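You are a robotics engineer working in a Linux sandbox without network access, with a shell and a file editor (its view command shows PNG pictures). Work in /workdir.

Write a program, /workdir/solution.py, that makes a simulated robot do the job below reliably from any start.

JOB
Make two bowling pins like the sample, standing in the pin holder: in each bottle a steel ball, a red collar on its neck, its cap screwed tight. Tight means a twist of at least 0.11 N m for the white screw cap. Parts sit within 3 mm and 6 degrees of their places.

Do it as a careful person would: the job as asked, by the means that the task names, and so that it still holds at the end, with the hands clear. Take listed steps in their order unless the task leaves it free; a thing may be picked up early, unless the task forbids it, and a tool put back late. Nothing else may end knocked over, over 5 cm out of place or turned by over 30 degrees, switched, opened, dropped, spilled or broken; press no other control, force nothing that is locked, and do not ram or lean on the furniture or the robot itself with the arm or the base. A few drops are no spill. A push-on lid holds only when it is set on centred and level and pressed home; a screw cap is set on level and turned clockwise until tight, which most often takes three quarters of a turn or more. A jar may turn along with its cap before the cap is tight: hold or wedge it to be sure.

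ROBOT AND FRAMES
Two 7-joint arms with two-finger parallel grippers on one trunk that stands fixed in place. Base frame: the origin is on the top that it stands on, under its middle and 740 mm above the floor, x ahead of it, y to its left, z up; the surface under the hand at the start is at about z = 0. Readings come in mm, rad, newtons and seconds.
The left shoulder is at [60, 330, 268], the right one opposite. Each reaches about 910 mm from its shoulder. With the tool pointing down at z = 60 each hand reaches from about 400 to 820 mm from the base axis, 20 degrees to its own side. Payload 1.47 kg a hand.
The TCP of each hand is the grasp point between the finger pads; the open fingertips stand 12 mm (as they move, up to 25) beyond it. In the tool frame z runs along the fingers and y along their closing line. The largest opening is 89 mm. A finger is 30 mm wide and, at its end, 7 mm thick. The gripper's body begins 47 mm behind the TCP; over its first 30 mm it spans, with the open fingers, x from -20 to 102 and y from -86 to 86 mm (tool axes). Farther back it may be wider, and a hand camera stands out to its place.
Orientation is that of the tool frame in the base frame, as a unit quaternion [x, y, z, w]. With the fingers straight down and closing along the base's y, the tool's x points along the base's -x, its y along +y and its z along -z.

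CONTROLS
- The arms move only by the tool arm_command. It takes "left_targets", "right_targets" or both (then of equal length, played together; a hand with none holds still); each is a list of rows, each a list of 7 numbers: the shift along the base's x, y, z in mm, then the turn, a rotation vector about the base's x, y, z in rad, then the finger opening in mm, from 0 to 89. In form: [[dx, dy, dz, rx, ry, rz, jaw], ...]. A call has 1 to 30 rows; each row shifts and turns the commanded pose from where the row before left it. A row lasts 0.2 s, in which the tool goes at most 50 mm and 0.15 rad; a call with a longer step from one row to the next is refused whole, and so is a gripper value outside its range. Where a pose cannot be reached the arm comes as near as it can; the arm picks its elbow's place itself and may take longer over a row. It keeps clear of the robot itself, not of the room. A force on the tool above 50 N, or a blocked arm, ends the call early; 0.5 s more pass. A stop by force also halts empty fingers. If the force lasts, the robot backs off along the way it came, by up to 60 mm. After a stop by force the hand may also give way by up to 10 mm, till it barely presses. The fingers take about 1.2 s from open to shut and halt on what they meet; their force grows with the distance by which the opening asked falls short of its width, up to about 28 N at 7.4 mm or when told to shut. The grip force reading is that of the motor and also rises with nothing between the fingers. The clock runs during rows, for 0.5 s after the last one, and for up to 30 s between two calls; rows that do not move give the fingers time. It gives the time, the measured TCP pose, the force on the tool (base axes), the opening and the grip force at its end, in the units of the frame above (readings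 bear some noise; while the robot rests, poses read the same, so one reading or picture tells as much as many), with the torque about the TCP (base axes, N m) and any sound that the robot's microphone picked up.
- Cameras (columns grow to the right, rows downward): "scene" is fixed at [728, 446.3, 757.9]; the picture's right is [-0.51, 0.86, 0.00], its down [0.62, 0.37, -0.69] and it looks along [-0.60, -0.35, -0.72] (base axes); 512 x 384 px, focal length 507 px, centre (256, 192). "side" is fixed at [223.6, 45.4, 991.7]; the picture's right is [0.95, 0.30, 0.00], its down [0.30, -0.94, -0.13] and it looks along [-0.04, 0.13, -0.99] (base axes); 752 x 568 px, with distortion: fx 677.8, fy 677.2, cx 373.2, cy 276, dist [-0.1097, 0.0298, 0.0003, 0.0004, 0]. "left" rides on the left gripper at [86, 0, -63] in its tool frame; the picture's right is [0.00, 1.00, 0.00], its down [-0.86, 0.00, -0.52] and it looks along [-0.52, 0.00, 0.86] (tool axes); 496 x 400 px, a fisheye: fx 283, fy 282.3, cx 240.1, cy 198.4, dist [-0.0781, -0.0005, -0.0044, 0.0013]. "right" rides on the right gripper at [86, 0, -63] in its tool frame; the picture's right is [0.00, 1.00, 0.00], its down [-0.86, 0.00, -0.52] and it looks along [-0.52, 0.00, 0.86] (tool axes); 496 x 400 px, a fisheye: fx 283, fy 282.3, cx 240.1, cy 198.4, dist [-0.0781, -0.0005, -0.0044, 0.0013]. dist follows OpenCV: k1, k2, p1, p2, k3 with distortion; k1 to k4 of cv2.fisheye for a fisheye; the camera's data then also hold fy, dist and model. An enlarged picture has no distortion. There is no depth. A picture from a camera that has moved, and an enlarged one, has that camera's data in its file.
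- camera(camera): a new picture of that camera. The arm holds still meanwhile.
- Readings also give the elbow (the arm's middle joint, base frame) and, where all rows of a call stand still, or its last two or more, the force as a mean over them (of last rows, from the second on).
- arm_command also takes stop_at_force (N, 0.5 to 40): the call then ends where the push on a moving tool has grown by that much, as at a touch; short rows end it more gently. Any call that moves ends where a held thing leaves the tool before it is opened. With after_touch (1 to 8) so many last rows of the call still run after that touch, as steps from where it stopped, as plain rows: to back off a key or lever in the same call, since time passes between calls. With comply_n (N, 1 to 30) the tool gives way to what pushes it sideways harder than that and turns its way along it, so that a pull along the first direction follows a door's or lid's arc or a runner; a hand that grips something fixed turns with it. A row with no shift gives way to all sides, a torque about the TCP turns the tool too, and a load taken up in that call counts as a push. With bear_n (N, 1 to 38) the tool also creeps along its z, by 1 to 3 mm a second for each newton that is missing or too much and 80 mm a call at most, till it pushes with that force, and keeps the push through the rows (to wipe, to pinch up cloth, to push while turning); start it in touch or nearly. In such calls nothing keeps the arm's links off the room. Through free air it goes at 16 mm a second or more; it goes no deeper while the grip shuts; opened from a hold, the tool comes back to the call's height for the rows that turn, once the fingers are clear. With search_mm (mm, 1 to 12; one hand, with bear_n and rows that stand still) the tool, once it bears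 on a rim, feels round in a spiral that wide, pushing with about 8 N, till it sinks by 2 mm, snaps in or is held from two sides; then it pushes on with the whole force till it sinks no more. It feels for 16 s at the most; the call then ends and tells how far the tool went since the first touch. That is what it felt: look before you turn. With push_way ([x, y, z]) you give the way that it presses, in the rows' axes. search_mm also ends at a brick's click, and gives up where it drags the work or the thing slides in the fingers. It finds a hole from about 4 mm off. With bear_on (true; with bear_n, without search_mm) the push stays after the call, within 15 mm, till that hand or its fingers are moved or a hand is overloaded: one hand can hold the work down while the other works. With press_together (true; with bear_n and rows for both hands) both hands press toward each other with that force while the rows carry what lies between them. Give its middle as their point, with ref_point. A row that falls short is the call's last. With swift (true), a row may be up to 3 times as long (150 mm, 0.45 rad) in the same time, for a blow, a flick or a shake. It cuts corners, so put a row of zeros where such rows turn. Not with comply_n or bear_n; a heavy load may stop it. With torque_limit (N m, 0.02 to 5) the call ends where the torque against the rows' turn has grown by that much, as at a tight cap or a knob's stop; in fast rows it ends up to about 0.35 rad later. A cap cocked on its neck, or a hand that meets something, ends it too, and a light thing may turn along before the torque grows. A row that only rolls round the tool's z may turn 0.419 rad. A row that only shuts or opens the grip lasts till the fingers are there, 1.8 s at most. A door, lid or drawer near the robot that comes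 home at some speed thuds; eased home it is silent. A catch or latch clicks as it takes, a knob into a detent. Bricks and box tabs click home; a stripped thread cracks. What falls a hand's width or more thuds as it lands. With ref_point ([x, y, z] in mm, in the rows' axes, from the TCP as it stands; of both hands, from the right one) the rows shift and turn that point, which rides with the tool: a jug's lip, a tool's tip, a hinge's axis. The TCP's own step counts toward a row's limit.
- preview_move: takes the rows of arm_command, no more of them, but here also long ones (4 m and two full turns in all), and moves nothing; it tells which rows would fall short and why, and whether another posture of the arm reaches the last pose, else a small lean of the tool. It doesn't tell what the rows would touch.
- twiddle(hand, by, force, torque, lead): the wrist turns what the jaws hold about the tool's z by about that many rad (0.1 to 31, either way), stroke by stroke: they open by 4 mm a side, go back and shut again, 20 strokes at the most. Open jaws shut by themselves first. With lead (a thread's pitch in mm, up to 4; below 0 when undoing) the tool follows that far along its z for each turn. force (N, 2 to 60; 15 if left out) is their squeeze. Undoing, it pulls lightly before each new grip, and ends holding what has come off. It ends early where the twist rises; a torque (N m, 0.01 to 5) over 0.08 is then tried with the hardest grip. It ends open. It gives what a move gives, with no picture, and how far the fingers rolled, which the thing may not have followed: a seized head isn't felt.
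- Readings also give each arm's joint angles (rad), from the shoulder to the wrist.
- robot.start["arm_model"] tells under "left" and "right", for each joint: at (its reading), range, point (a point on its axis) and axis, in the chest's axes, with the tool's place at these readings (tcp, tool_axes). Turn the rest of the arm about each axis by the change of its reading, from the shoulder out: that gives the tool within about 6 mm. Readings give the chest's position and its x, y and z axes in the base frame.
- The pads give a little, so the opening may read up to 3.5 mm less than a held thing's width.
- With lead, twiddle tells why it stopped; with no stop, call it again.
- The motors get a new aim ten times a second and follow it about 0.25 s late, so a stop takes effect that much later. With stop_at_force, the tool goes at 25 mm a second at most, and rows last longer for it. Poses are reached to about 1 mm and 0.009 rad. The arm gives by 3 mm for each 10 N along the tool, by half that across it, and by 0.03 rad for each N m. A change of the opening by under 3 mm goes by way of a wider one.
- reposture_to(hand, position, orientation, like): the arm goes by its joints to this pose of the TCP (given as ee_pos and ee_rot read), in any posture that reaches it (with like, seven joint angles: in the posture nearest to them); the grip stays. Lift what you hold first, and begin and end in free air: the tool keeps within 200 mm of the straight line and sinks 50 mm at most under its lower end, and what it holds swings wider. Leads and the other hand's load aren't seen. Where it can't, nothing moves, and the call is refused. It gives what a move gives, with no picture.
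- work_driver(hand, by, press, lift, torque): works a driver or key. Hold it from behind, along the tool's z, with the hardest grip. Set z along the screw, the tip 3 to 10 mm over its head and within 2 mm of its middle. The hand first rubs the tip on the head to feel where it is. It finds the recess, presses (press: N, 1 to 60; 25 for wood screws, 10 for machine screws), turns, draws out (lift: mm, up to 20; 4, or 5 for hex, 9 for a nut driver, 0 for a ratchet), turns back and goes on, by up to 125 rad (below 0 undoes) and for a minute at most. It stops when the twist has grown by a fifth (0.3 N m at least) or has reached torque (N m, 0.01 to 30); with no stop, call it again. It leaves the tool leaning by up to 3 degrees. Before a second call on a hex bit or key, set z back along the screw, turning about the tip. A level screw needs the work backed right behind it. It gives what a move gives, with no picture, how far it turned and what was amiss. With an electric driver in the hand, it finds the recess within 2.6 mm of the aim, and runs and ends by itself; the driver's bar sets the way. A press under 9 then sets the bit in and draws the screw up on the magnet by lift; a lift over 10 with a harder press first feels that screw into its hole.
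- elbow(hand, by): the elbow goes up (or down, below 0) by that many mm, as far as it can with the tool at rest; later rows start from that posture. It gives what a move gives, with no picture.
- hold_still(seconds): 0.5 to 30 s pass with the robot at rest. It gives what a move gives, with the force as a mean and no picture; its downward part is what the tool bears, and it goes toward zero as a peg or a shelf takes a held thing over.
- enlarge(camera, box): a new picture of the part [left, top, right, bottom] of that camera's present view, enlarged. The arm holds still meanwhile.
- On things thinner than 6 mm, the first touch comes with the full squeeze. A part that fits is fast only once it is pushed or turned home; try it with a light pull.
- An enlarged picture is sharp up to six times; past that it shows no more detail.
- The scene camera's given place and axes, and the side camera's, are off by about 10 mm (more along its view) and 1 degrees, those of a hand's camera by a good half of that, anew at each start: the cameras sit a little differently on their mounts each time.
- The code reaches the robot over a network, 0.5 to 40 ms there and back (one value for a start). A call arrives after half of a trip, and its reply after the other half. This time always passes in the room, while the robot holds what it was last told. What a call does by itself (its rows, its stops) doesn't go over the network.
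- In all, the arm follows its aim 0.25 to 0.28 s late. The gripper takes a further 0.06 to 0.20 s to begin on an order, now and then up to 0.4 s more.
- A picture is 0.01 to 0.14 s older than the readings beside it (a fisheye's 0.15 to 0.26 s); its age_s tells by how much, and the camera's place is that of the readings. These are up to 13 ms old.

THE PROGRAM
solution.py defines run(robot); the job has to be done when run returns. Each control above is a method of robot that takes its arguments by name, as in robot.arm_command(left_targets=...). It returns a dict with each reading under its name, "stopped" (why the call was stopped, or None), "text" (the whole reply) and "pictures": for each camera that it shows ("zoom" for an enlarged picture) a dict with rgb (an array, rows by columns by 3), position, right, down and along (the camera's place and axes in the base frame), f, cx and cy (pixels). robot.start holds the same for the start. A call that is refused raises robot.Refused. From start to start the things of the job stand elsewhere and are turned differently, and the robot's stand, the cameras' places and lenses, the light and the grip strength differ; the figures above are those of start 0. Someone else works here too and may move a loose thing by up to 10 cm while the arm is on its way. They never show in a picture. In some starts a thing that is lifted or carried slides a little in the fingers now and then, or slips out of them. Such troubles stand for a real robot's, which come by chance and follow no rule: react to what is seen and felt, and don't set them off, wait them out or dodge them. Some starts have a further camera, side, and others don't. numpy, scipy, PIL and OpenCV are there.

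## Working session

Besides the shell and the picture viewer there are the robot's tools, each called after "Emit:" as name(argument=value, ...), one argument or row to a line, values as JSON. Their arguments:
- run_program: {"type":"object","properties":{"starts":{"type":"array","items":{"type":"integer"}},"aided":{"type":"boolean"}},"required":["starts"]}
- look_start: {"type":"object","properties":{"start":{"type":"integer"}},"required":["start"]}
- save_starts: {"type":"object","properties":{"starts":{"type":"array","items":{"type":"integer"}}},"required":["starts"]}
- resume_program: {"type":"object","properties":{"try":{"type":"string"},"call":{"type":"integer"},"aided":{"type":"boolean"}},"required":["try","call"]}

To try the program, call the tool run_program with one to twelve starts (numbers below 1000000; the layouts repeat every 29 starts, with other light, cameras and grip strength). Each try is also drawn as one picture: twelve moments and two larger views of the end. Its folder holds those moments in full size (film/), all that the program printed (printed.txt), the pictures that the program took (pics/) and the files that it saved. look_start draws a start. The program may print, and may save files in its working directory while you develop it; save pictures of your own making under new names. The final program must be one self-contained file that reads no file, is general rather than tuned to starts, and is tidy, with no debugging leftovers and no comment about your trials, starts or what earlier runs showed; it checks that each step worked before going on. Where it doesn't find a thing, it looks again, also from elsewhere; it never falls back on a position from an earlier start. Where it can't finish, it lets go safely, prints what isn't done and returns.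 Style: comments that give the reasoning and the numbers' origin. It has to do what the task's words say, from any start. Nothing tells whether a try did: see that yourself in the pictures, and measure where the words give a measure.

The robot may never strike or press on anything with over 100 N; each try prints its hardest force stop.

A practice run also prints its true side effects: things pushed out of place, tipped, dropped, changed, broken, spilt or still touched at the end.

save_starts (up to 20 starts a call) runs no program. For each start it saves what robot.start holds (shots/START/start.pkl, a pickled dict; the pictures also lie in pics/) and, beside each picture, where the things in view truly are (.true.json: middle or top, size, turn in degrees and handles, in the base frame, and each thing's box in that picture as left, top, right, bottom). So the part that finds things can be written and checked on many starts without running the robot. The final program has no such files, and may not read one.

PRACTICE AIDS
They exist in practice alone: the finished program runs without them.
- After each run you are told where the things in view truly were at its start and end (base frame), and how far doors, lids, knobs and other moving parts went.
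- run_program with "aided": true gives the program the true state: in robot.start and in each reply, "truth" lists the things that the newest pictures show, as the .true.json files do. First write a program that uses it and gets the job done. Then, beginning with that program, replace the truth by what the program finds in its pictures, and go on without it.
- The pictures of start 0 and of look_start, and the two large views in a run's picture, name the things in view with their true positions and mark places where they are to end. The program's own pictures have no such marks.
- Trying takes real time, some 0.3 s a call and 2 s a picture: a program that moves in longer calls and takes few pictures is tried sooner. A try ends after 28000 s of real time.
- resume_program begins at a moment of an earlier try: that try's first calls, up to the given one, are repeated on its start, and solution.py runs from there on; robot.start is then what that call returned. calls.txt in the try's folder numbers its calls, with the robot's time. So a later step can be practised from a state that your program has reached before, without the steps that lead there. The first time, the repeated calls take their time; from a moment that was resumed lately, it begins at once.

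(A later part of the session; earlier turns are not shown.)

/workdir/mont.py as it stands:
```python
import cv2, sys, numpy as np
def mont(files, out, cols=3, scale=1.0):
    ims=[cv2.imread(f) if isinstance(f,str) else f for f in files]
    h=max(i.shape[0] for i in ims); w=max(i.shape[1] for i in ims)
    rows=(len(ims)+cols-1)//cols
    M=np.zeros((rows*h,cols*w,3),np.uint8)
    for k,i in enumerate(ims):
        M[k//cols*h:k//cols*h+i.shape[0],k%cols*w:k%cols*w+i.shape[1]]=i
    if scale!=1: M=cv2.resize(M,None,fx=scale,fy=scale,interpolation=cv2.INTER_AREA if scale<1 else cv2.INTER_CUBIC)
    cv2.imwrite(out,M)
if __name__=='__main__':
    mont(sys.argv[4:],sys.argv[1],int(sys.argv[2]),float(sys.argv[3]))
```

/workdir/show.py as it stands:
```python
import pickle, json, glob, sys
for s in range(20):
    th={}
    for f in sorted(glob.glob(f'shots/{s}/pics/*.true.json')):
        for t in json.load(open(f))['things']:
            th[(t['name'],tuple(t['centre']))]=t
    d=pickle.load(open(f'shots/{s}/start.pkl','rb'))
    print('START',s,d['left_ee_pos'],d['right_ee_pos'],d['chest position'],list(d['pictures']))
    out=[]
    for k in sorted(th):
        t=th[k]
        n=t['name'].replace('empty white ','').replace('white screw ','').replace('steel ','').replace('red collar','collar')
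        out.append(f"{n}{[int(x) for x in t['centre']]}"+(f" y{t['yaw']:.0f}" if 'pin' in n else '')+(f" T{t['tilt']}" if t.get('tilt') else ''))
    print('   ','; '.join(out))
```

```bash
cd /workdir; sed -i 's/for s in range(20):/for s in map(int,sys.argv[1:]):/' show.py; python3 show.py 20 21 22 23 24 25 26 27 28 29 30 31 32 33 37 58 60 66 | sed 's/folded t-shirt\[[^]]*\]; //g; s/green long-sleeved shirt/green/; s/pin work board/board/'; python3 mont.py v/a.png 3 1 shots/{20,21,22,23,24,25,26,27,28}/pics/000_scene.png
```

```text
START 20 [451.2, 490.5, 255.3] [462.9, 4.8, 292.3] [0.0, 0.1, 268.1] ['scene', 'right', 'left', 'side']
    bottle[415, -88, 56]; bottle[428, 41, 19] T90; pin holder[220, 110, 15] y90; board[260, 110, 73] y90; collar[57, 134, 5]; collar[294, 336, 11]; red t-shirt[298, 530, 22]; ball[84, 135, 8]; ball[148, -6, 8]; cap[140, 188, 10]; cap[402, 82, 10]
START 21 [443.2, 463.0, 288.8] [462.5, 11.3, 350.0] [-0.2, -0.0, 268.1] ['scene', 'right', 'left', 'side']
    bottle[369, 187, 62]; bottle[486, 23, 19] T90; green[319, -251, 26]; pin holder[270, 160, 15] y90; board[310, 160, 73] y90; collar[169, 301, 5]; collar[201, 389, 9] T13; red t-shirt[348, 580, 22]; ball[179, 169, 8]; ball[319, 408, 14]; cap[370, 386, 16]; cap[435, 151, 10]
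START 22 [68.3, 730.5, 356.2] [462.6, 10.5, 320.5] [0.1, -0.0, 268.1] ['scene', 'right', 'left', 'side']
    bottle[386, 346, 62]; bottle[395, 72, 62]; green[319, -151, 26]; pin holder[270, 260, 15] y90; board[310, 260, 73] y90; collar[270, 535, 5]; collar[423, 478, 9] T11; red t-shirt[348, 680, 22]; ball[171, 502, 8]; ball[186, 434, 8]; cap[464, 150, 10]; cap[470, 278, 10]
START 23 [390.4, 508.0, 325.6] [489.7, 36.2, 273.3] [0.2, -0.2, 267.7] ['scene', 'right', 'left', 'side']
    bottle[136, 232, 56]; bottle[382, -32, 62]; green[319, -251, 26]; pin holder[270, 160, 15] y90; board[310, 160, 73] y90; collar[159, 136, 5]; collar[464, 231, 5]; red t-shirt[348, 580, 22]; ball[370, 328, 14]; ball[377, 164, 14]; cap[352, 415, 14] T21; cap[464, 57, 10]
START 24 [267.2, 411.3, 286.7] [499.0, 48.4, 273.3] [-0.0, 0.0, 267.7] ['scene', 'right', 'left', 'side']
    bottle[287, -117, 62]; bottle[402, 82, 56]; pin holder[220, 110, 15] y90; board[260, 110, 73] y90; collar[202, 313, 11]; collar[359, 308, 11]; red t-shirt[298, 530, 22]; ball[312, 236, 26]; ball[383, 199, 8]; cap[97, 207, 10]; cap[148, 9, 13] T14
START 25 [420.8, 483.2, 274.5] [461.8, 27.3, 319.7] [0.1, -0.1, 268.0] ['scene', 'right', 'left', 'side']
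    bottle[136, -44, 56]; bottle[399, -32, 56]; pin holder[220, 110, 15] y90; board[260, 110, 73] y90; collar[113, 230, 5]; collar[344, 99, 11]; red t-shirt[298, 530, 22]; ball[377, 277, 8]; ball[395, 76, 8]; cap[149, 85, 13] T14; cap[256, 278, 16]
START 26 [359.5, 428.4, 336.7] [511.8, 32.3, 252.7] [0.1, -0.0, 268.0] ['scene', 'right', 'left', 'side']
    bottle[382, -12, 62]; bottle[403, 147, 62]; green[319, -251, 26]; pin holder[270, 160, 15] y90; board[310, 160, 73] y90; collar[143, 182, 5]; collar[341, 434, 5]; red t-shirt[348, 580, 22]; ball[190, 297, 8]; ball[352, 123, 14]; cap[154, 71, 10]; cap[408, 368, 16]
START 27 [368.2, 534.9, 356.3] [388.6, 47.5, 320.3] [0.1, -0.2, 267.9] ['scene', 'right', 'left', 'side']
    bottle[278, 125, 62]; bottle[355, 57, 62]; green[319, -151, 26]; pin holder[270, 260, 15] y90; board[310, 260, 73] y90; collar[452, 206, 5]; collar[458, 328, 5]; red t-shirt[348, 680, 22]; ball[196, 228, 8]; ball[335, 341, 14]; cap[97, 429, 10]; cap[420, 102, 13] T15
START 28 [326.8, 492.4, 356.3] [388.0, 53.3, 318.9] [0.2, 0.0, 267.8] ['scene', 'right', 'left', 'side']
    bottle[250, 103, 62]; bottle[380, 169, 56]; green[269, -101, 26]; pin holder[220, 310, 15] y90; board[260, 310, 73] y90; collar[314, 332, 11]; collar[358, 485, 11]; red t-shirt[298, 730, 22]; ball[113, 192, 8]; ball[388, 404, 8]; cap[74, 452, 10]; cap[397, 580, 10]
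START 29 [444.8, 461.2, 276.2] [460.5, 45.6, 249.1] [-0.0, 0.1, 267.9] ['scene', 'right', 'left', 'side']
    bottle[149, 149, 56]; bottle[165, 276, 56]; green[319, -251, 26]; pin holder[270, 160, 15] y90; board[310, 160, 73] y90; collar[400, 259, 11]; collar[421, 133, 9] T12; red t-shirt[348, 580, 22]; ball[282, 435, 8]; ball[317, 404, 14]; cap[298, 42, 16]; cap[348, -55, 16]
START 30 [414.7, 413.4, 315.4] [462.8, 6.6, 342.4] [-0.0, -0.1, 267.9] ['scene', 'right', 'left', 'side']
    bottle[167, 115, 56]; bottle[461, 233, 56]; green[319, -251, 26]; pin holder[270, 160, 15] y90; board[310, 160, 73] y90; collar[359, 171, 11]; collar[453, 98, 5]; red t-shirt[348, 580, 22]; ball[171, -7, 8]; ball[390, 22, 14]; cap[206, 297, 15] T22; cap[408, 352, 16]
START 31 [434.6, 493.2, 282.7] [462.7, -4.4, 305.5] [-0.1, 0.1, 267.9] ['scene', 'right', 'left', 'side']
    bottle[454, 65, 56]; bottle[479, 144, 19] T90; green[319, -251, 26]; pin holder[270, 160, 15] y90; board[310, 160, 73] y90; collar[453, 315, 5]; collar[454, 195, 5]; red t-shirt[348, 580, 22]; ball[271, 504, 8] T129; ball[340, 349, 14]; cap[168, -16, 10]; cap[313, -28, 16]
START 32 [389.8, 430.0, 356.3] [462.7, 4.6, 320.2] [-0.0, -0.0, 268.0] ['scene', 'right', 'left', 'side']
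    bottle[403, 145, 56]; bottle[416, 240, 56]; pin holder[220, 110, 15] y90; board[260, 110, 73] y90; collar[265, 310, 11]; collar[363, 328, 10] T18; red t-shirt[298, 530, 22]; ball[275, 322, 24]; ball[319, 102, 14]; cap[96, 141, 10]; cap[325, 10, 16]
START 33 [319.5, 445.0, 247.2] [462.7, 16.3, 353.9] [0.1, -0.0, 267.9] ['scene', 'right', 'left', 'side']
    bottle[403, -5, 62]; bottle[457, 204, 56]; green[319, -251, 26]; pin holder[270, 160, 15] y90; board[310, 160, 73] y90; collar[120, 233, 5]; collar[390, 385, 11]; red t-shirt[348, 580, 22]; ball[181, 121, 8]; ball[201, 239, 8]; cap[282, 420, 13] T15; cap[307, -56, 16]
START 37 [439.7, 475.9, 316.7] [462.5, 21.0, 277.1] [0.1, 0.1, 268.0] ['scene', 'right', 'left', 'side']
    bottle[324, -22, 62]; bottle[471, 98, 19] T90; green[319, -251, 26]; pin holder[270, 160, 15] y90; board[310, 160, 73] y90; collar[400, 262, 11]; collar[447, 133, 5]; red t-shirt[348, 580, 22]; ball[147, 167, 8] T106; ball[296, 378, 14]; cap[132, 191, 10]; cap[289, 429, 10]
START 58 [380.9, 476.3, 356.4] [385.9, 65.7, 295.5] [-0.1, 0.0, 267.9] ['scene', 'right', 'left', 'side']
    bottle[149, 149, 56]; bottle[165, 276, 56]; green[319, -251, 26]; pin holder[270, 160, 15] y90; board[310, 160, 73] y90; collar[400, 259, 11]; collar[421, 133, 9] T12; red t-shirt[348, 580, 22]; ball[282, 435, 8]; ball[317, 404, 14]; cap[298, 42, 16]; cap[348, -55, 16]
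START 60 [412.6, 490.2, 300.6] [462.5, 12.9, 277.6] [-0.0, 0.1, 268.1] ['scene', 'right', 'left', 'side']
    bottle[453, 65, 56]; bottle[479, 144, 19] T90; green[319, -251, 26]; pin holder[270, 160, 15] y90; board[310, 160, 73] y90; collar[453, 316, 5]; collar[454, 195, 5]; red t-shirt[348, 580, 22]; ball[271, 504, 8] T129; ball[340, 349, 14]; cap[168, -16, 10]; cap[313, -28, 16]
START 66 [413.9, 478.4, 277.9] [508.3, 26.4, 276.5] [-0.2, -0.0, 268.0] ['scene', 'right', 'left', 'side']
    bottle[324, -22, 62]; bottle[471, 98, 19] T90; green[319, -251, 26]; pin holder[270, 160, 15] y90; board[310, 160, 73] y90; collar[400, 262, 11]; collar[447, 133, 5]; red t-shirt[348, 580, 22]; ball[147, 167, 8] T106; ball[296, 378, 14]; cap[132, 191, 10]; cap[289, 429, 10]
```

View /workdir/v/a.png

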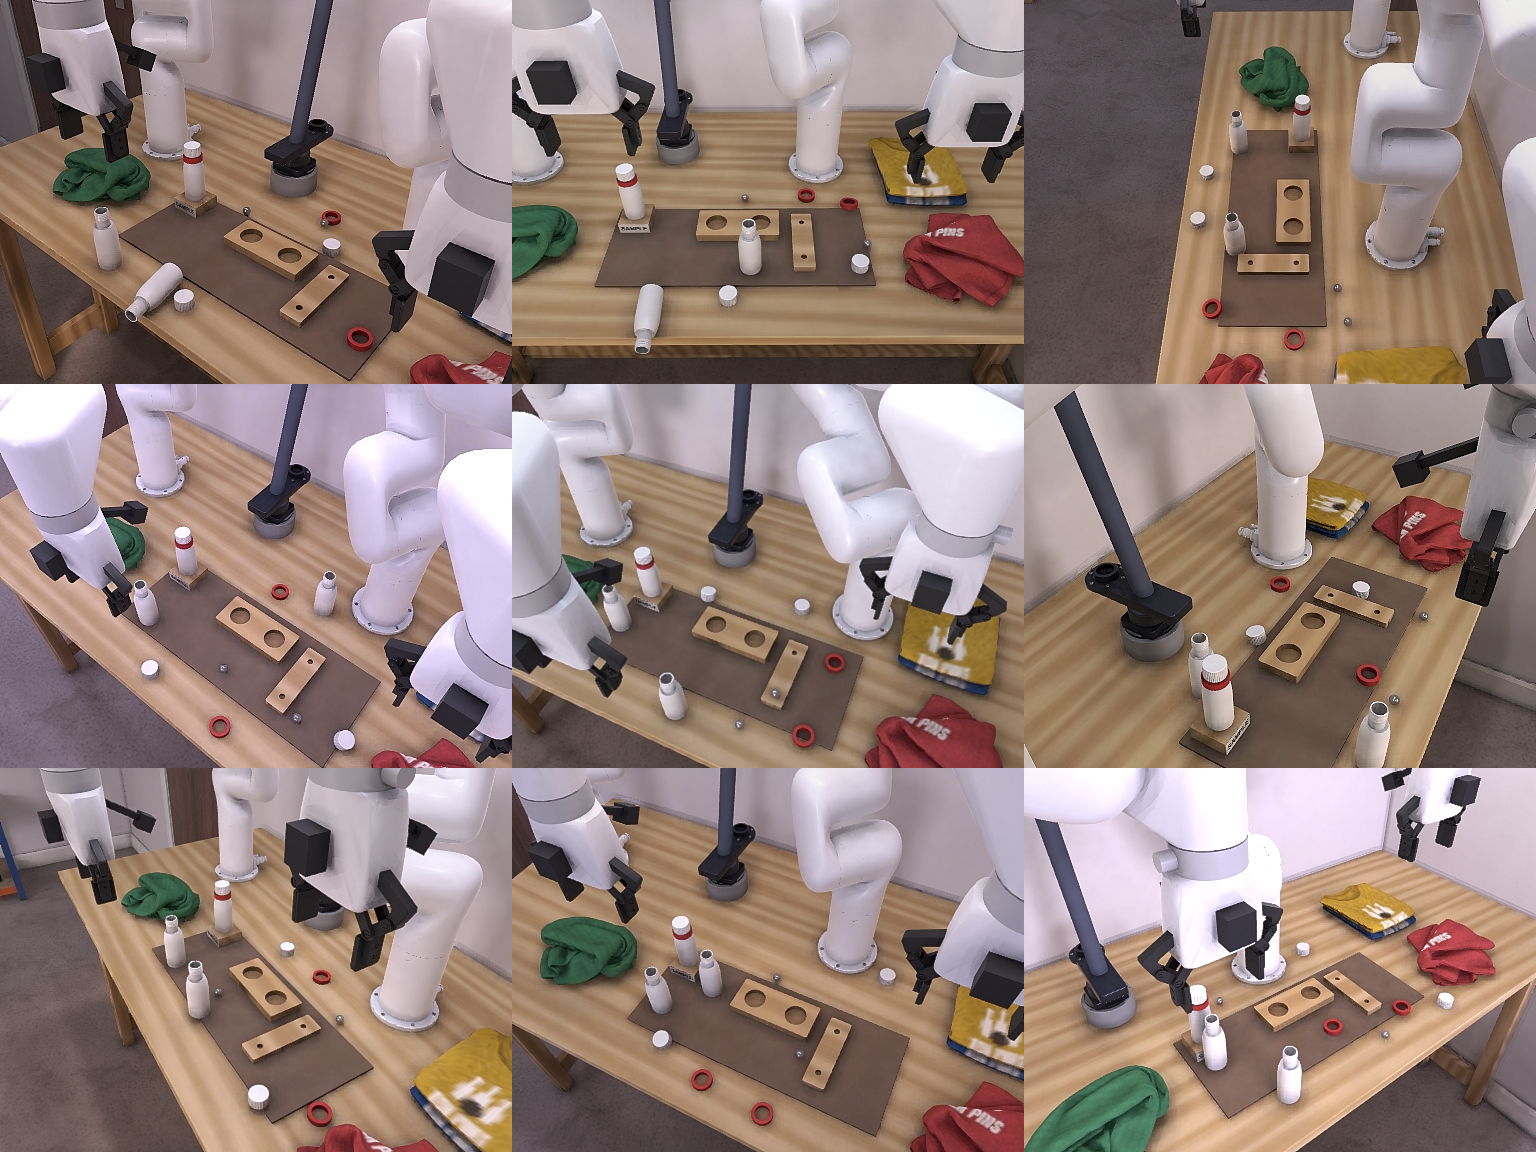

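```bash
cd /workdir; cat > solution.py <<'E'
import numpy as np, time, sys, os
def run(robot):
    print(sys.version, os.getcwd(), [a for a in dir(robot) if not a.startswith('_')])
    def show(tag, r):
        print('==', tag, round(time.time()-t0,2)); print(r['text']); print({k:(v['rgb'].shape, {a:b for a,b in v.items() if a!='rgb'}) for k,v in r.get('pictures',{}).items()}); print(list(r))
    t0=time.time()
    r=robot.arm_command(right_targets=[[0,-30,0,0,0,0,89]]*8); show('move',r)
    r=robot.enlarge(camera='scene', box=[130,150,230,260]); show('enl',r)
    r=robot.enlarge(camera='scene', box=[250,165,335,229]); show('enl',r)
    r=robot.enlarge(camera='scene', box=[0,0,512,384]); show('enl',r)
    r=robot.enlarge(camera='right', box=[150,0,350,160]); show('enl',r)
    r=robot.camera(camera='left'); show('cam',r)
    r=robot.preview_move(left_targets=[[-300,-200,-200,0,0,0,89]]); show('prev',r)
    r=robot.preview_move(right_targets=[[-380,180,0,0,0,0,89]]); show('prev',r)
    r=robot.preview_move(right_targets=[[0,0,0,0,0,-3,89],[500,0,0,0,0,0,89]]); show('prev',r)
    r=robot.hold_still(seconds=2); show('hold',r)
    r=robot.reposture_to(hand='left', position=[300,160,220], orientation=[0,1,0,0]); show('rep',r)
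    r=robot.camera(camera='left'); show('cam',r)
    r=robot.arm_command(left_targets=[[0,0,0,0,0,0,0]]); show('shut',r)
    r=robot.arm_command(left_targets=[[0,0,0,0,0,0,40]]); show('40',r)
    r=robot.enlarge(camera='left', box=[100,0,400,300]); show('enl',r)
E
```

```text
(no output)
```

Emit:
run_program(
  starts=[0],
)

```text
start 0: the program ran to its end; ended at 11 s after 15 calls; force stops 0; side effects: none; picture: runs/003_start0/film.png
truly, at the start (base frame, mm): empty white bottle middle [165.0, 276.0, 56.0], turned 17.0 degrees; steel ball middle [282.0, 435.0, 8.0], turned 57.0 degrees; red collar middle [421.0, 133.0, 9.0], turned -120.0 degrees; empty white bottle middle [149.0, 149.0, 56.0], turned 64.0 degrees; steel ball middle [317.0, 404.0, 14.0], turned -59.0 degrees; red collar middle [400.0, 259.0, 11.0], turned 12.0 degrees; white screw cap middle [298.0, 42.0, 16.0], turned -175.0 degrees; white screw cap middle [348.0, -55.0, 16.0], turned -148.0 degrees; pin work board middle [310.0, 160.0, 73.0], turned 90.0 degrees; red t-shirt middle [348.0, 580.0, 22.0]; pin holder middle [270.0, 160.0, 15.0], turned 90.0 degrees; green long-sleeved shirt middle [319.0, -251.0, 26.0]; folded t-shirt middle [89.0, 550.0, 31.0], turned 91.0 degrees; folded t-shirt middle [90.0, 558.0, 10.0], turned 89.0 degrees
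truly, at the end (base frame, mm): empty white bottle middle [165.0, 276.0, 56.0], turned 17.0 degrees; steel ball middle [282.0, 435.0, 8.0], turned 57.0 degrees; red collar middle [421.0, 133.0, 9.0], turned -120.0 degrees; empty white bottle middle [149.0, 149.0, 56.0], turned 64.0 degrees; steel ball middle [317.0, 404.0, 14.0], turned -59.0 degrees; red collar middle [400.0, 259.0, 11.0], turned 12.0 degrees; white screw cap middle [298.0, 42.0, 16.0], turned -175.0 degrees; white screw cap middle [348.0, -55.0, 16.0], turned -148.0 degrees; pin holder middle [270.0, 160.0, 15.0], turned 90.0 degrees; pin work board middle [310.0, 160.0, 73.0], turned 90.0 degrees; green long-sleeved shirt middle [319.0, -251.0, 26.0]
_ft_torque: [-0.02, -0.02, 0.01]
right_gripper_width: 88.7
right_gripper_force: 0.0
right_joint angles: [0.599, -0.408, -0.147, 2.276, -0.061, 1.271, -2.66]
right_elbow: [8.2, -376.1, 558.0]
left joints allow a turn about the tool's z of: [6.283, -0.175]
chest position: [0.1, -0.0, 268.0]
chest axes: [[1.0, 0.0, 0.0], [0.0, 1.0, 0.0], [0.0, 0.0, 1.0]]
{}
['stopped', 'text', 't', 'left_ee_pos', 'left_ee_rot', 'left_force', 'left_mean force', 'left_ft_torque', 'left_gripper_width', 'left_gripper_force', 'left_joint angles', 'left_elbow', 'right_ee_pos', 'right_ee_rot', 'right_force', 'right_mean force', 'right_ft_torque', 'right_gripper_width', 'right_gripper_force', 'right_joint angles', 'right_elbow', "left joints allow a turn about the tool's z of", 'chest position', 'chest axes', 'pictures']
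== 40 18.45
t: 10.6
left_ee_pos: [299.4, 159.8, 219.8]
left_ee_rot: [-0.002, 1.0, 0.002, 0.001]
left_force: [0.1, 0.5, 0.0]
left_mean force: [-0.04, -0.01, -0.11]
left_ft_torque: [0.02, 0.03, 0.0]
left_gripper_width: 40.2
left_gripper_force: 0.0
left_joint angles: [-0.808, -1.379, 0.929, 2.51, 0.929, 1.763, 2.84]
left_elbow: [-105.1, 97.0, 353.7]
right_ee_pos: [387.4, -182.1, 283.4]
right_ee_rot: [0.0, 1.0, 0.0, 0.0]
right_force: [0.8, 1.3, -0.2]
right_mean force: [-0.08, -0.03, -0.07]
right_ft_torque: [-0.01, -0.03, 0.0]
right_gripper_width: 88.7
right_gripper_force: 0.1
right_joint angles: [0.599, -0.408, -0.147, 2.276, -0.061, 1.271, -2.66]
right_elbow: [8.2, -376.1, 558.0]
left joints allow a turn about the tool's z of: [6.283, -0.175]
chest position: [0.1, -0.0, 268.0]
chest axes: [[1.0, 0.0, 0.0], [0.0, 1.0, 0.0], [0.0, 0.0, 1.0]]
{}
['stopped', 'text', 't', 'left_ee_pos', 'left_ee_rot', 'left_force', 'left_mean force', 'left_ft_torque', 'left_gripper_width', 'left_gripper_force', 'left_joint angles', 'left_elbow', 'right_ee_pos', 'right_ee_rot', 'right_force', 'right_mean force', 'right_ft_torque', 'right_gripper_width', 'right_gripper_force', 'right_joint angles', 'right_elbow', "left joints allow a turn about the tool's z of", 'chest position', 'chest axes', 'pictures']
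== enl 20.41
1.04 times; it has an f, cx and cy of its own
{'zoom': ((496, 496, 3), {'position': array([214.1, 158.6, 284.1]), 'right': array([-0.004 ,  1.    ,  0.0029]), 'down': array([0.8553, 0.0019, 0.5181]), 'along': array([ 0.5181,  0.0045, -0.8553]), 'f': 293.3, 'cx': 223.1, 'cy': 351.5, 'age_s': 0.241})}
['stopped', 'text', '1.04 times; it has an f, cx and cy of its own', 'pictures']
```

```bash
cd /workdir; ls runs/003_start0 runs/003_start0/*/; cat runs/003_start0/calls.txt; head -c 9000 runs/003_start0/printed.txt | grep -v "^chest\|^\['stopped"
```

```text
runs/003_start0:
calls.txt
film
film.png
pics
printed.txt
solution.py

runs/003_start0/film/:
00_0s.png
01_0s.png
02_5s.png
03_5s.png
04_5s.png
05_5s.png
06_11s.png
07_11s.png
08_11s.png
09_11s.png
10_11s.png
11_11s.png

runs/003_start0/pics/:
000_left.json
000_left.png
000_right.json
000_right.png
000_scene.json
000_scene.png
000_side.json
000_side.png
002_zoom.json
002_zoom.png
003_zoom.json
003_zoom.png
004_zoom.json
004_zoom.png
005_zoom.json
005_zoom.png
006_left.json
006_left.png
013_left.json
013_left.png
017_zoom.json
017_zoom.png
1 2.4 s arm_command
2 2.4 s enlarge
3 2.4 s enlarge
4 2.5 s enlarge
5 2.5 s enlarge
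6 2.5 s camera
7 2.6 s preview_move
8 2.6 s preview_move
9 2.6 s preview_move
10 5.1 s hold_still
11 7.0 s reposture_to
12 7.1 s camera
13 9.0 s arm_command
14 10.6 s arm_command
15 10.6 s enlarge
3.13.15 (main, Aug  5 2026, 12:25:43) [GCC 15.3.0] /workdir/runs/003_start0 ['Refused', 'start']
== move 1.88
t: 2.4
left_ee_pos: [427.3, 477.4, 297.8]
left_ee_rot: [0.0, 1.0, 0.0, 0.0]
left_force: [-0.4, 0.3, 0.7]
left_ft_torque: [0.01, -0.02, -0.01]
left_gripper_width: 88.8
left_gripper_force: 0.0
left_joint angles: [-0.822, -0.305, 0.382, 2.128, 0.117, 1.3, 2.655]
left_elbow: [45.3, 286.8, 561.8]
right_ee_pos: [387.3, -182.9, 283.3]
right_ee_rot: [0.0, 1.0, 0.001, 0.0]
right_force: [0.3, 0.3, 0.0]
right_ft_torque: [-0.01, -0.04, 0.02]
right_gripper_width: 88.7
right_gripper_force: 0.0
right_joint angles: [0.597, -0.41, -0.148, 2.278, -0.061, 1.271, -2.662]
right_elbow: [6.1, -378.4, 555.4]
right joints allow a turn about the tool's z of: [6.283, -0.524]
{}
== enl 3.24
3.49 times; it has an f, cx and cy of its own
{'zoom': ((384, 512, 3), {'position': array([728. , 446.3, 757.9]), 'right': array([-0.5066,  0.8622,  0.    ]), 'down': array([ 0.6239,  0.3666, -0.6902]), 'along': array([-0.5951, -0.3497, -0.7236]), 'f': 1769.0, 'cx': 521.3, 'cy': 146.6, 'age_s': 0.06})}
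== enl 4.07
6.00 times; it has an f, cx and cy of its own
{'zoom': ((384, 512, 3), {'position': array([728. , 446.3, 757.9]), 'right': array([-0.5066,  0.8622,  0.    ]), 'down': array([ 0.6239,  0.3666, -0.6902]), 'along': array([-0.5951, -0.3497, -0.7236]), 'f': 3040.4, 'cx': 37.0, 'cy': 162.0, 'age_s': 0.09})}
== enl 4.97
1.00 times; it has an f, cx and cy of its own
{'zoom': ((384, 512, 3), {'position': array([728. , 446.3, 757.9]), 'right': array([-0.5066,  0.8622,  0.    ]), 'down': array([ 0.6239,  0.3666, -0.6902]), 'along': array([-0.5951, -0.3497, -0.7236]), 'f': 506.7, 'cx': 256.0, 'cy': 192.0, 'age_s': 0.063})}
== enl 6.43
1.77 times; it has an f, cx and cy of its own
{'zoom': ((496, 496, 3), {'position': array([ 300.6, -183. ,  346.5]), 'right': array([3.e-04, 1.e+00, 4.e-04]), 'down': array([ 8.563e-01, -4.000e-04,  5.165e-01]), 'along': array([ 5.165e-01,  1.000e-04, -8.563e-01]), 'f': 500.6, 'cx': 218.7, 'cy': 532.8, 'age_s': 0.213})}
== cam 8.02
taken
{'left': ((400, 496, 3), {'position': array([342.1, 476.8, 362.4]), 'right': array([ 0.e+00,  1.e+00, -3.e-04]), 'down': array([8.564e-01, 1.000e-04, 5.162e-01]), 'along': array([ 5.162e-01, -2.000e-04, -8.564e-01]), 'f': 283.0, 'cx': 240.1, 'cy': 198.4, 'fy': 282.3, 'dist': array([-0.0781, -0.0005, -0.0044,  0.0013]), 'model': 'fisheye', 'age_s': 0.213})}
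== prev 8.66
left hand would fall short: row 1 (row 1: the arm would meet the robot's body; short by 149.0 mm and 0.0 rad; no clear posture reaches the last pose from here)
{}
== prev 9.38
right hand would fall short: row 1 (row 1: the arm would meet the robot's body; short by 51.0 mm and 0.0 rad; no clear posture reaches the last pose from here; it does with the tool turned by [-0.524, 0.0, 0.0] rad about the base axes)
{}
== prev 10.53
right hand would fall short: row 2 (row 2: the arm is stretched; short by 173.0 mm and 0.0 rad; no clear posture reaches the last pose from here)
{}
== hold 12.14
t: 5.1
left_ee_pos: [427.3, 477.4, 297.8]
left_ee_rot: [0.0, 1.0, 0.0, 0.0]
left_force: [0.1, -0.7, 0.2]
left_mean force: [-0.09, 0.06, 0.11]
left_ft_torque: [-0.01, 0.03, -0.04]
left_gripper_width: 88.8
left_gripper_force: 0.1
left_joint angles: [-0.822, -0.305, 0.382, 2.128, 0.117, 1.3, 2.655]
left_elbow: [45.3, 286.8, 561.8]
right_ee_pos: [387.3, -182.1, 283.4]
right_ee_rot: [0.0, 1.0, 0.0, 0.0]
right_force: [0.3, 0.1, -0.7]
right_mean force: [0.03, 0.01, -0.06]
right_ft_torque: [0.02, 0.02, 0.0]
right_gripper_width: 88.7
right_gripper_force: 0.1
right_joint angles: [0.599, -0.408, -0.147, 2.276, -0.061, 1.271, -2.66]
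right_elbow: [8.2, -376.1, 558.0]
{}
== rep 14.19
t: 7.0
left_ee_pos: [299.6, 159.7, 219.6]
left_ee_rot: [-0.002, 1.0, 0.002, 0.002]
left_force: [-0.4, -0.6, 0.3]
left_ft_torque: [-0.01, 0.0, -0.01]
left_gripper_width: 88.8
left_gripper_force: 0.1
left_joint angles: [-0.81, -1.381, 0.93, 2.51, 0.929, 1.763, 2.84]
left_elbow: [-102.6, 99.6, 354.4]
right_ee_pos: [387.3, -182.2, 283.3]
right_ee_rot: [0.0, 1.0, 0.0, 0.0]
right_force: [-0.8, 0.3, 0.3]
right_ft_torque: [0.02, -0.02, 0.01]
right_gripper_width: 88.7
right_gripper_force: 0.1
right_joint angles: [0.599, -0.408, -0.147, 2.276, -0.061, 1.271, -2.66]
right_elbow: [8.2, -376.1, 558.0]
{}
== cam 15.97
taken
{'left': ((400, 496, 3), {'position': array([214.2, 158.5, 283.9]), 'right': array([-0.0039,  1.    ,  0.0038]), 'down': array([0.8549, 0.0013, 0.5187]), 'along': array([ 0.5187,  0.0053, -0.8549]), 'f': 283.0, 'cx': 240.1, 'cy': 198.4, 'fy': 282.3, 'dist': array([-0.0781, -0.0005, -0.0044,  0.0013]), 'model': 'fisheye', 'age_s': 0.241})}
== shut 17.35
t: 9.0
left_ee_pos: [299.4, 159.8, 219.8]
left_ee_rot: [-0.002, 1.0, 0.002, 0.001]
left_force: [0.3, 0.2, -0.5]
left_mean force: [0.17, -0.02, -0.17]
left_ft_torque: [0.0, 0.04, 0.0]
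left_gripper_width: 0.0
left_gripper_force: 21.8
left_joint angles: [-0.808, -1.379, 0.929, 2.51, 0.929, 1.763, 2.84]
left_elbow: [-105.1, 97.0, 353.7]
right_ee_pos: [387.4, -182.1, 283.4]
right_ee_rot: [0.0, 1.0, 0.0, 0.0]
right_force: [0.7, -0.5, 0.3]
right_mean force: [-0.02, 0.14, -0.02]
right_ft_torque: [-0.02, -0.02, 0.01]
right_gripper_width: 88.7
right_gripper_force: 0.0
right_joint angles: [0.599, -0.408, -0.147, 2.276, -0.061, 1.271, -2.66]
right_elbow: [8.2, -376.1, 558.0]
left joints allow a turn about the tool's z of: [6.283, -0.175]
{}
== 40 18.45
t: 10.6
left_ee_pos: [299.4, 159.8, 219.8]
left_ee_rot: [-0.002, 1.0, 0.002, 0.001]
left_force: [0.1, 0.5, 0.0]
left_mean force: [-0.04, -0.01, -0.11]
left_ft_torque: [0.02, 0.03, 0.0]
left_gripper_width: 40.2
left_gripper_force: 0.0
left_joint angles: [-0.808, -1.379, 0.929, 2.51, 0.929, 1.763, 2.84]
left_elbow: [-105.1, 97.0, 353.7]
right_ee_pos: [387.4, -182.1, 283.4]
right_ee_rot: [0.0, 1.0, 0.0, 0.0]
right_force: [0.8, 1.3, -0.2]
right_mean force: [-0.08, -0.03, -0.07]
right_ft_torque: [-0.01, -0.03, 0.0]
right_gripper_width: 88.7
right_gripper_force: 0.1
right_joint angles: [0.599, -0.408, -0.147, 2.276, -0.061, 1.271, -2.66]
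right_elbow: [8.2, -376.1, 558.0]
left joints allow a turn about the tool's z of: [6.283, -0.175]
{}
```

```bash
cd /workdir; python3 mont.py v/a.png 3 1 runs/003_start0/pics/{002_zoom,003_zoom,005_zoom,013_left,017_zoom}.png runs/003_start0/film/11_11s.png
```

```text
(no output)
```

View /workdir/v/a.png

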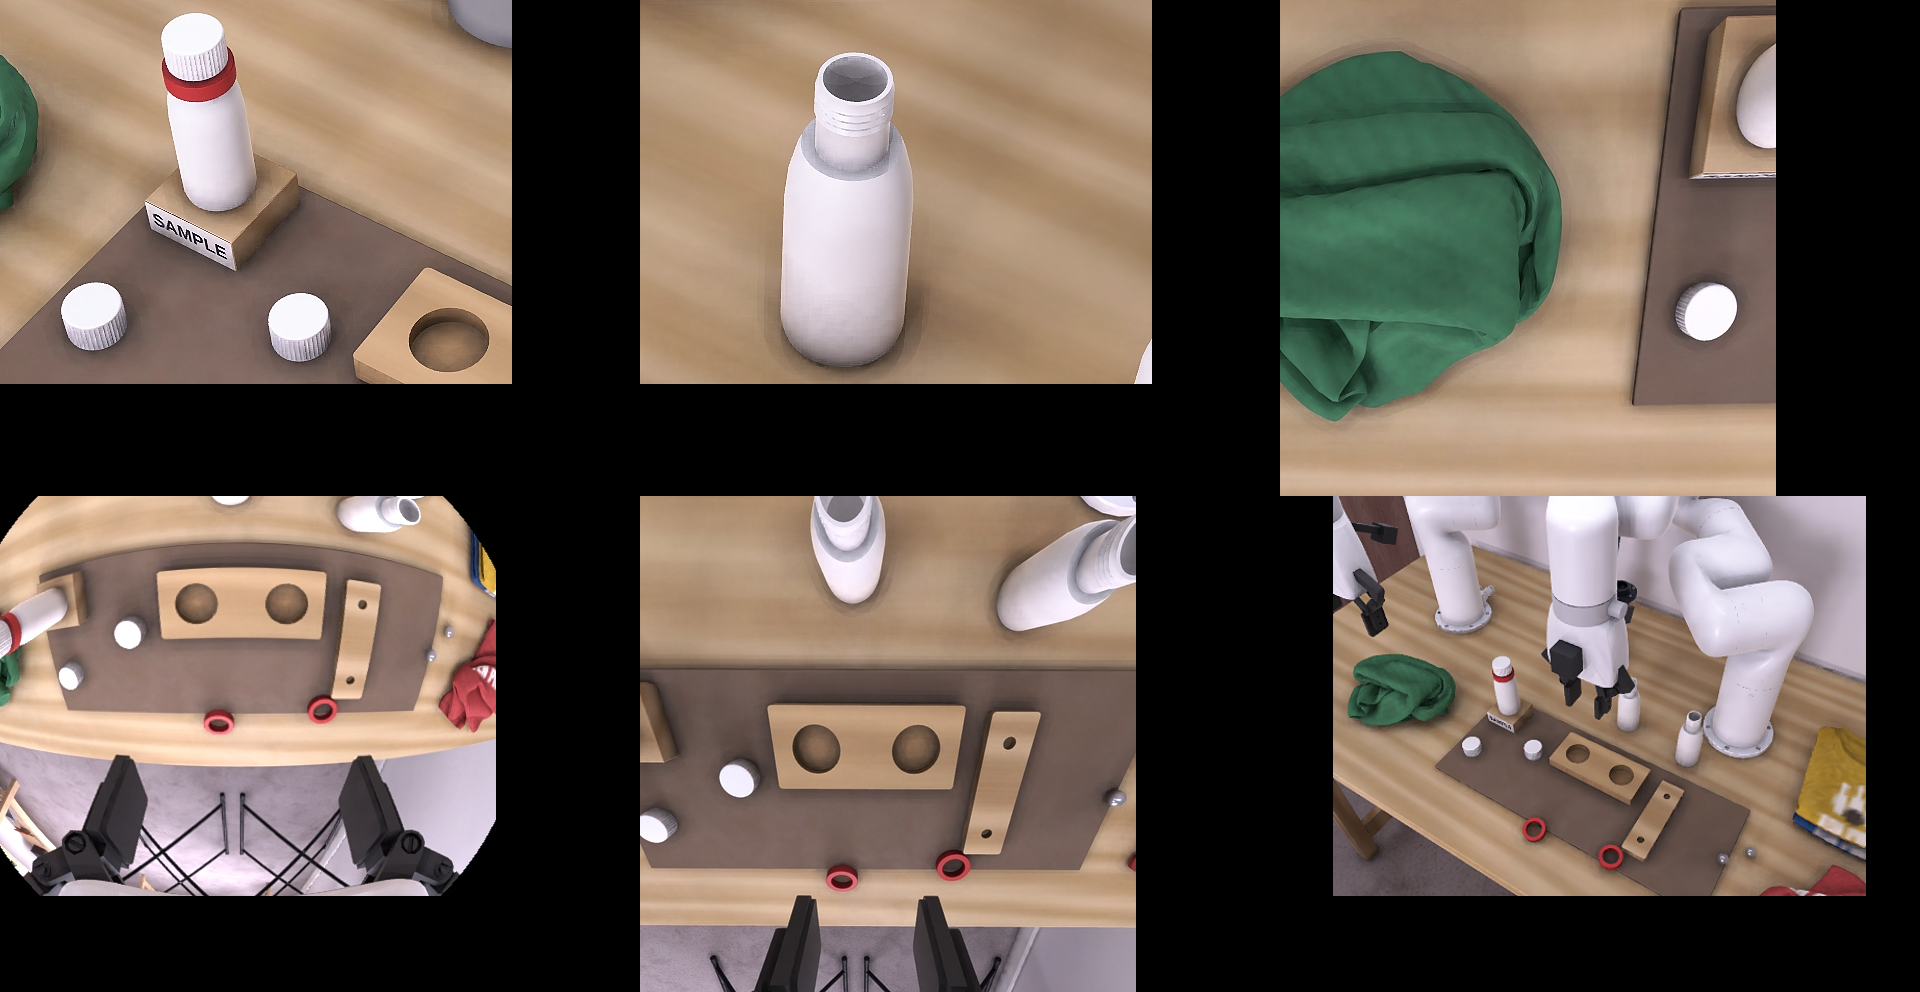

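View /workdir/runs/003_start0/film.png

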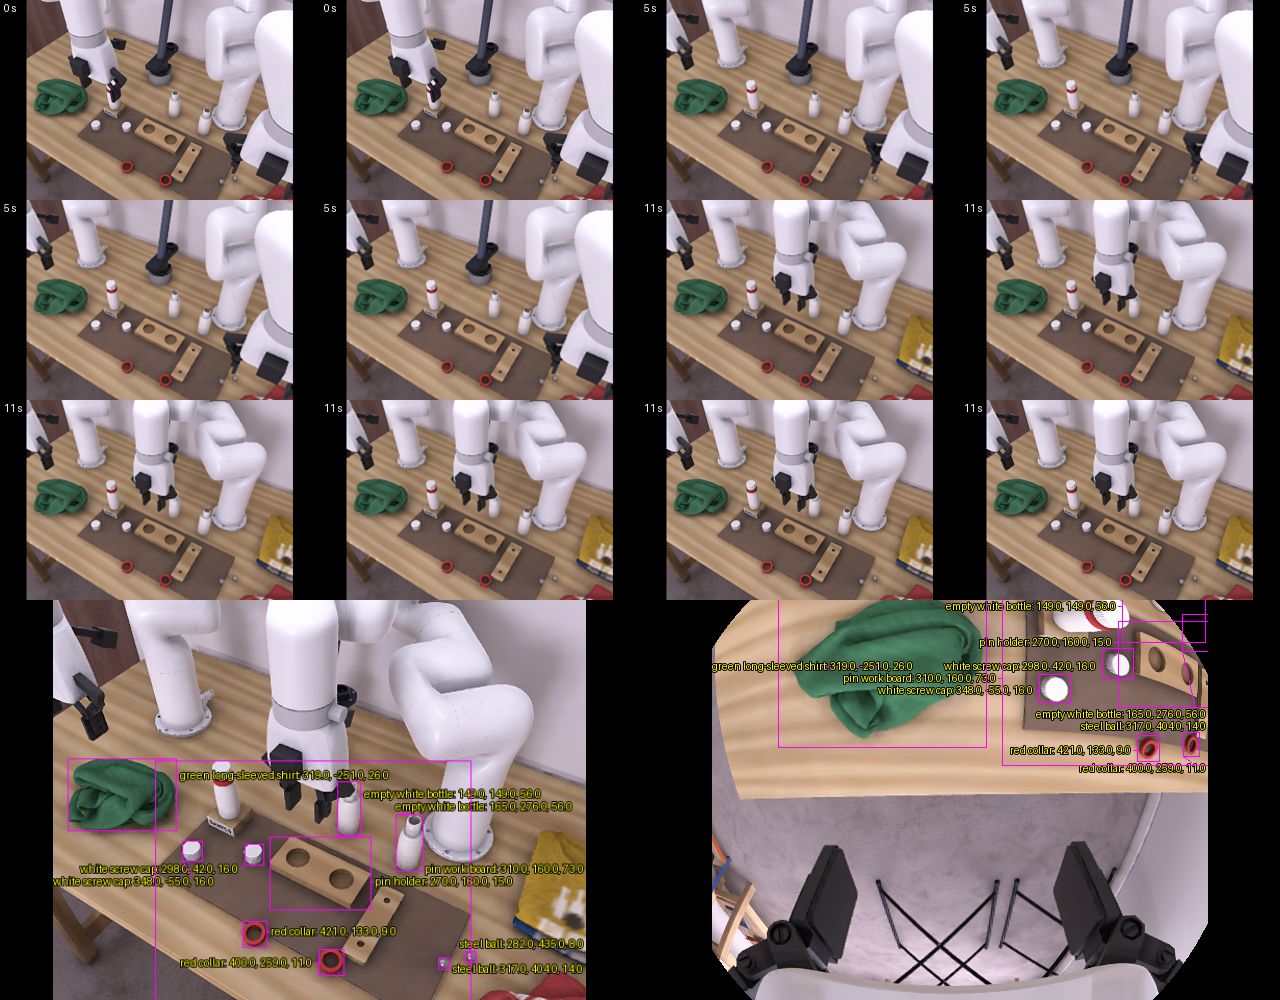

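```bash
cd /workdir; cat > k0.py <<'E'
import pickle, numpy as np
from scipy.spatial.transform import Rotation as Rot
np.set_printoptions(precision=2,suppress=True,linewidth=150)
for s in (0,12):
  d=pickle.load(open(f'shots/{s}/start.pkl','rb'))
  for h in ('left','right'):
    m=d['arm_model'][h]
    P=np.array(m['point']);A=np.array(m['axis']);t=np.array(m['tcp']);Rt=np.array(m['tool_axes']).T
    for j in range(7):
        R=Rot.from_rotvec(-m['at'][j]*A[j]/np.linalg.norm(A[j])).as_matrix()
        P[j+1:]=(P[j+1:]-P[j])@R.T+P[j];A[j+1:]=A[j+1:]@R.T;t=R@(t-P[j])+P[j];Rt=R@Rt
    print(s,h,m['at'],d[h+'_elbow']);
    if s==0: print(np.c_[P,A]);print(t);print(Rt)
E
python3 k0.py
```

```text
0 left [-0.82153, -0.30526, 0.38258, 2.12703, 0.11659, 1.30114, 2.65552] [45.3, 286.8, 561.8]
[[ 60.   330.     0.     0.     0.    -1.  ]
 [ 60.   330.     0.     0.     1.     0.  ]
 [ 59.98 330.   293.05  -0.    -0.    -1.  ]
 [112.49 330.02 293.01   0.     1.     0.  ]
 [ 35.   330.03 635.52   0.     0.    -1.  ]
 [ 35.   330.03 635.52   0.     1.     0.  ]
 [-41.04 330.01 732.49   0.     0.    -1.  ]]
[-41.08 330.09 882.29]
[[-1.  0. -0.]
 [-0. -1. -0.]
 [-0. -0.  1.]]
0 right [0.79796, 0.09704, 0.07383, 1.76959, -0.00733, 1.27531, -2.26806] [112.0, -270.2, 554.0]
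[[  60.   -330.      0.      0.      0.      1.  ]
 [  60.   -330.      0.     -0.      1.      0.  ]
 [  59.96 -330.01  293.08   -0.     -0.      1.  ]
 [ 112.45 -330.01  293.05   -0.      1.      0.  ]
 [  34.91 -330.03  635.59   -0.     -0.      1.  ]
 [  34.91 -330.03  635.59   -0.      1.      0.  ]
 [ -41.12 -330.05  732.58   -0.     -0.      1.  ]]
[ -41.13 -330.03  882.38]
[[-1.  0. -0.]
 [-0. -1. -0.]
 [-0. -0.  1.]]
12 left [-1.51791, -0.25988, -0.0274, 1.94325, -0.00698, 1.4584, 1.59802] [56.1, 306.6, 562.9]
12 right [0.69953, 0.27908, 0.08395, 1.60291, -0.02426, 1.26083, -2.35393] [156.2, -243.1, 531.2]
```

```bash
cd /workdir; cat > dev.py <<'E'
import numpy as np, time
from scipy.spatial.transform import Rotation as Rot
np.set_printoptions(precision=2,suppress=True,linewidth=150)
def down(yaw=0, lean=0):
    return (Rot.from_euler('z',yaw)*Rot.from_quat([0,1,0,0])*Rot.from_euler('y',lean))
class H:
    def __init__(s, robot):
        s.robot=robot; s.r=robot.start; s.jaw={h:min(89,s.r[h+'_gripper_width']) for h in('left','right')}
    def pose(s,h): return np.array(s.r[h+'_ee_pos']), Rot.from_quat(s.r[h+'_ee_rot'])
    def call(s,name,tag='',h=None,**k):
        r=getattr(s.robot,name)(**k)
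        if 't' in r: s.r=r
        h=h or k.get('hand')
        extra=[l for l in r['text'].split('\n') if not l.startswith(('left_','right_','chest','t:'))]
        if h and 't' in r:
            print(f"[{tag}] t={r['t']} {h} p={r[h+'_ee_pos']} q={r[h+'_ee_rot']} F={r.get(h+'_mean force',r[h+'_force'])} T={r[h+'_ft_torque']} w={r[h+'_gripper_width']} g={r[h+'_gripper_force']} stop={r['stopped']}",extra)
        else: print(f'[{tag}]',extra)
        return r
    def rows(s,h,rows,tag='',**k):
        s.jaw[h]=rows[-1][6]
        return s.call('arm_command',tag,h,**{h+'_targets':[[float(x) for x in r] for r in rows]},**k)
    def go(s,h,p=None,R=None,jaw=None,step=35,tag='go',rest=2,**k):
        p0,R0=s.pose(h); p=p0 if p is None else np.array(p,float); R=R0 if R is None else R
        jaw=s.jaw[h] if jaw is None else jaw
        d=p-p0; w=(R*R0.inv()).as_rotvec()
        n=max(1,int(np.ceil(max(np.linalg.norm(d)/step,np.linalg.norm(w)/0.14))))
        rows=[[*(d/n),*(w/n),jaw]]*n+[[0]*6+[jaw]]*rest
        for i in range(0,len(rows),30): r=s.rows(h,rows[i:i+30],tag,**k)
        return r
    def grip(s,h,jaw,tag='grip'): return s.rows(h,[[0]*6+[jaw]]*3,tag)
    def truth(s,r=None):
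        r=r or s.r
        for t in r.get('truth',[]):
            if 'shirt' not in t['name'] and 'board' not in t['name']: print('   T',t['name'],t['centre'],'yaw',t.get('yaw'),'tilt',t.get('tilt'),t.get('foot_top_z'),{k:v for k,v in t.items() if k not in('name','centre','size','yaw','tilt','foot_top_z','box')})
    def zoom_at(s,cam,p,half=45):
        c=s.cam(cam); v=np.array([c['right'],c['down'],c['along']])@(np.array(p)-c['position'])
        if c.get('model')=='fisheye':
            r=np.hypot(*v[:2]); th=np.arctan2(r,v[2]); u=v[:2]/r*th*(1+c['dist'][0]*th**2)
        else: u=v[:2]/v[2]
        u=u*c['f']+[c['cx'],c['cy']]
        return s.call('enlarge','zoom '+cam,camera=cam,box=[float(max(0,u[0]-half)),float(max(0,u[1]-half)),float(min(c['rgb'].shape[1],u[0]+half)),float(min(c['rgb'].shape[0],u[1]+half))])
    def cam(s,cam):
        if cam in('scene','side'): return s.robot.start['pictures'][cam] if cam in s.robot.start.get('pictures',{}) else s.robot.camera(camera=cam)['pictures'][cam]
        return s.robot.camera(camera=cam)['pictures'][cam]
E
cat > solution.py <<'E'
import sys; sys.path.insert(0,'/workdir')
from dev import *
def run(robot):
    s=H(robot); R='right'; L='left'
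    # bottle
    s.go(R,[250,149,230],down(np.pi/2)); s.go(R,[149,149,200],jaw=70); s.call('camera',camera=R)
    s.go(R,[149,149,75],step=20); s.grip(R,0); s.call('camera',camera=R)
    s.go(R,[149,149,130]); s.go(R,[270,120,130]); r=s.call('camera',camera=R); s.truth(r)
    s.go(R,[270,120,105]); s.go(R,[270,120,70],step=3,stop_at_force=4,rest=0); s.grip(R,0)
    s.grip(R,60); s.go(R,[270,120,180]); r=s.zoom_at(R,[270,120,120]); s.truth(r)
    s.go(R,[350,-100,250])
    # ball
    s.go(L,[317,404,100],jaw=40); s.go(L,[317,404,33],step=20); s.call('camera',camera=L); s.grip(L,0)
    s.go(L,[317,404,175]); s.zoom_at(L,[317,404,156]); s.go(L,[300,200,175]);s.go(L,[270,120,175]);s.call('camera',camera=L)
    s.go(L,[270,120,152]);s.call('camera',camera=L); s.grip(L,35); s.go(L,[270,120,180]); r=s.zoom_at(L,[270,120,120]); s.truth(r)
    # collar
    s.go(L,[400,259,180],jaw=60); s.go(L,[400,259,31],step=20); s.grip(L,0); s.go(L,[400,259,170]); s.zoom_at(L,[400,259,150],70)
    s.go(L,[270,120,170]); s.go(L,[270,120,155]); s.call('camera',camera=L); s.go(L,[270,120,110],step=3,stop_at_force=4,rest=0); s.grip(L,0);s.call('camera',camera=L)
    s.grip(L,55); s.go(L,[270,120,200]); r=s.zoom_at(L,[270,120,120]); s.truth(r); s.go(L,[400,400,280])
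    # cap
    s.go(R,[298,42,180],down(0),jaw=55); s.go(R,[298,42,33],step=20); s.grip(R,0); s.go(R,[298,42,170]); s.zoom_at(R,[298,42,150],70)
    s.go(R,[270,120,170]); s.go(R,[270,120,155]); s.call('camera',camera=R); s.go(R,[270,120,120],step=2,stop_at_force=3,rest=0); s.grip(R,0); r=s.call('camera',camera=R); s.truth(r)
    s.zoom_at('scene',[270,120,100],40)
E
```

```text
(no output)
```

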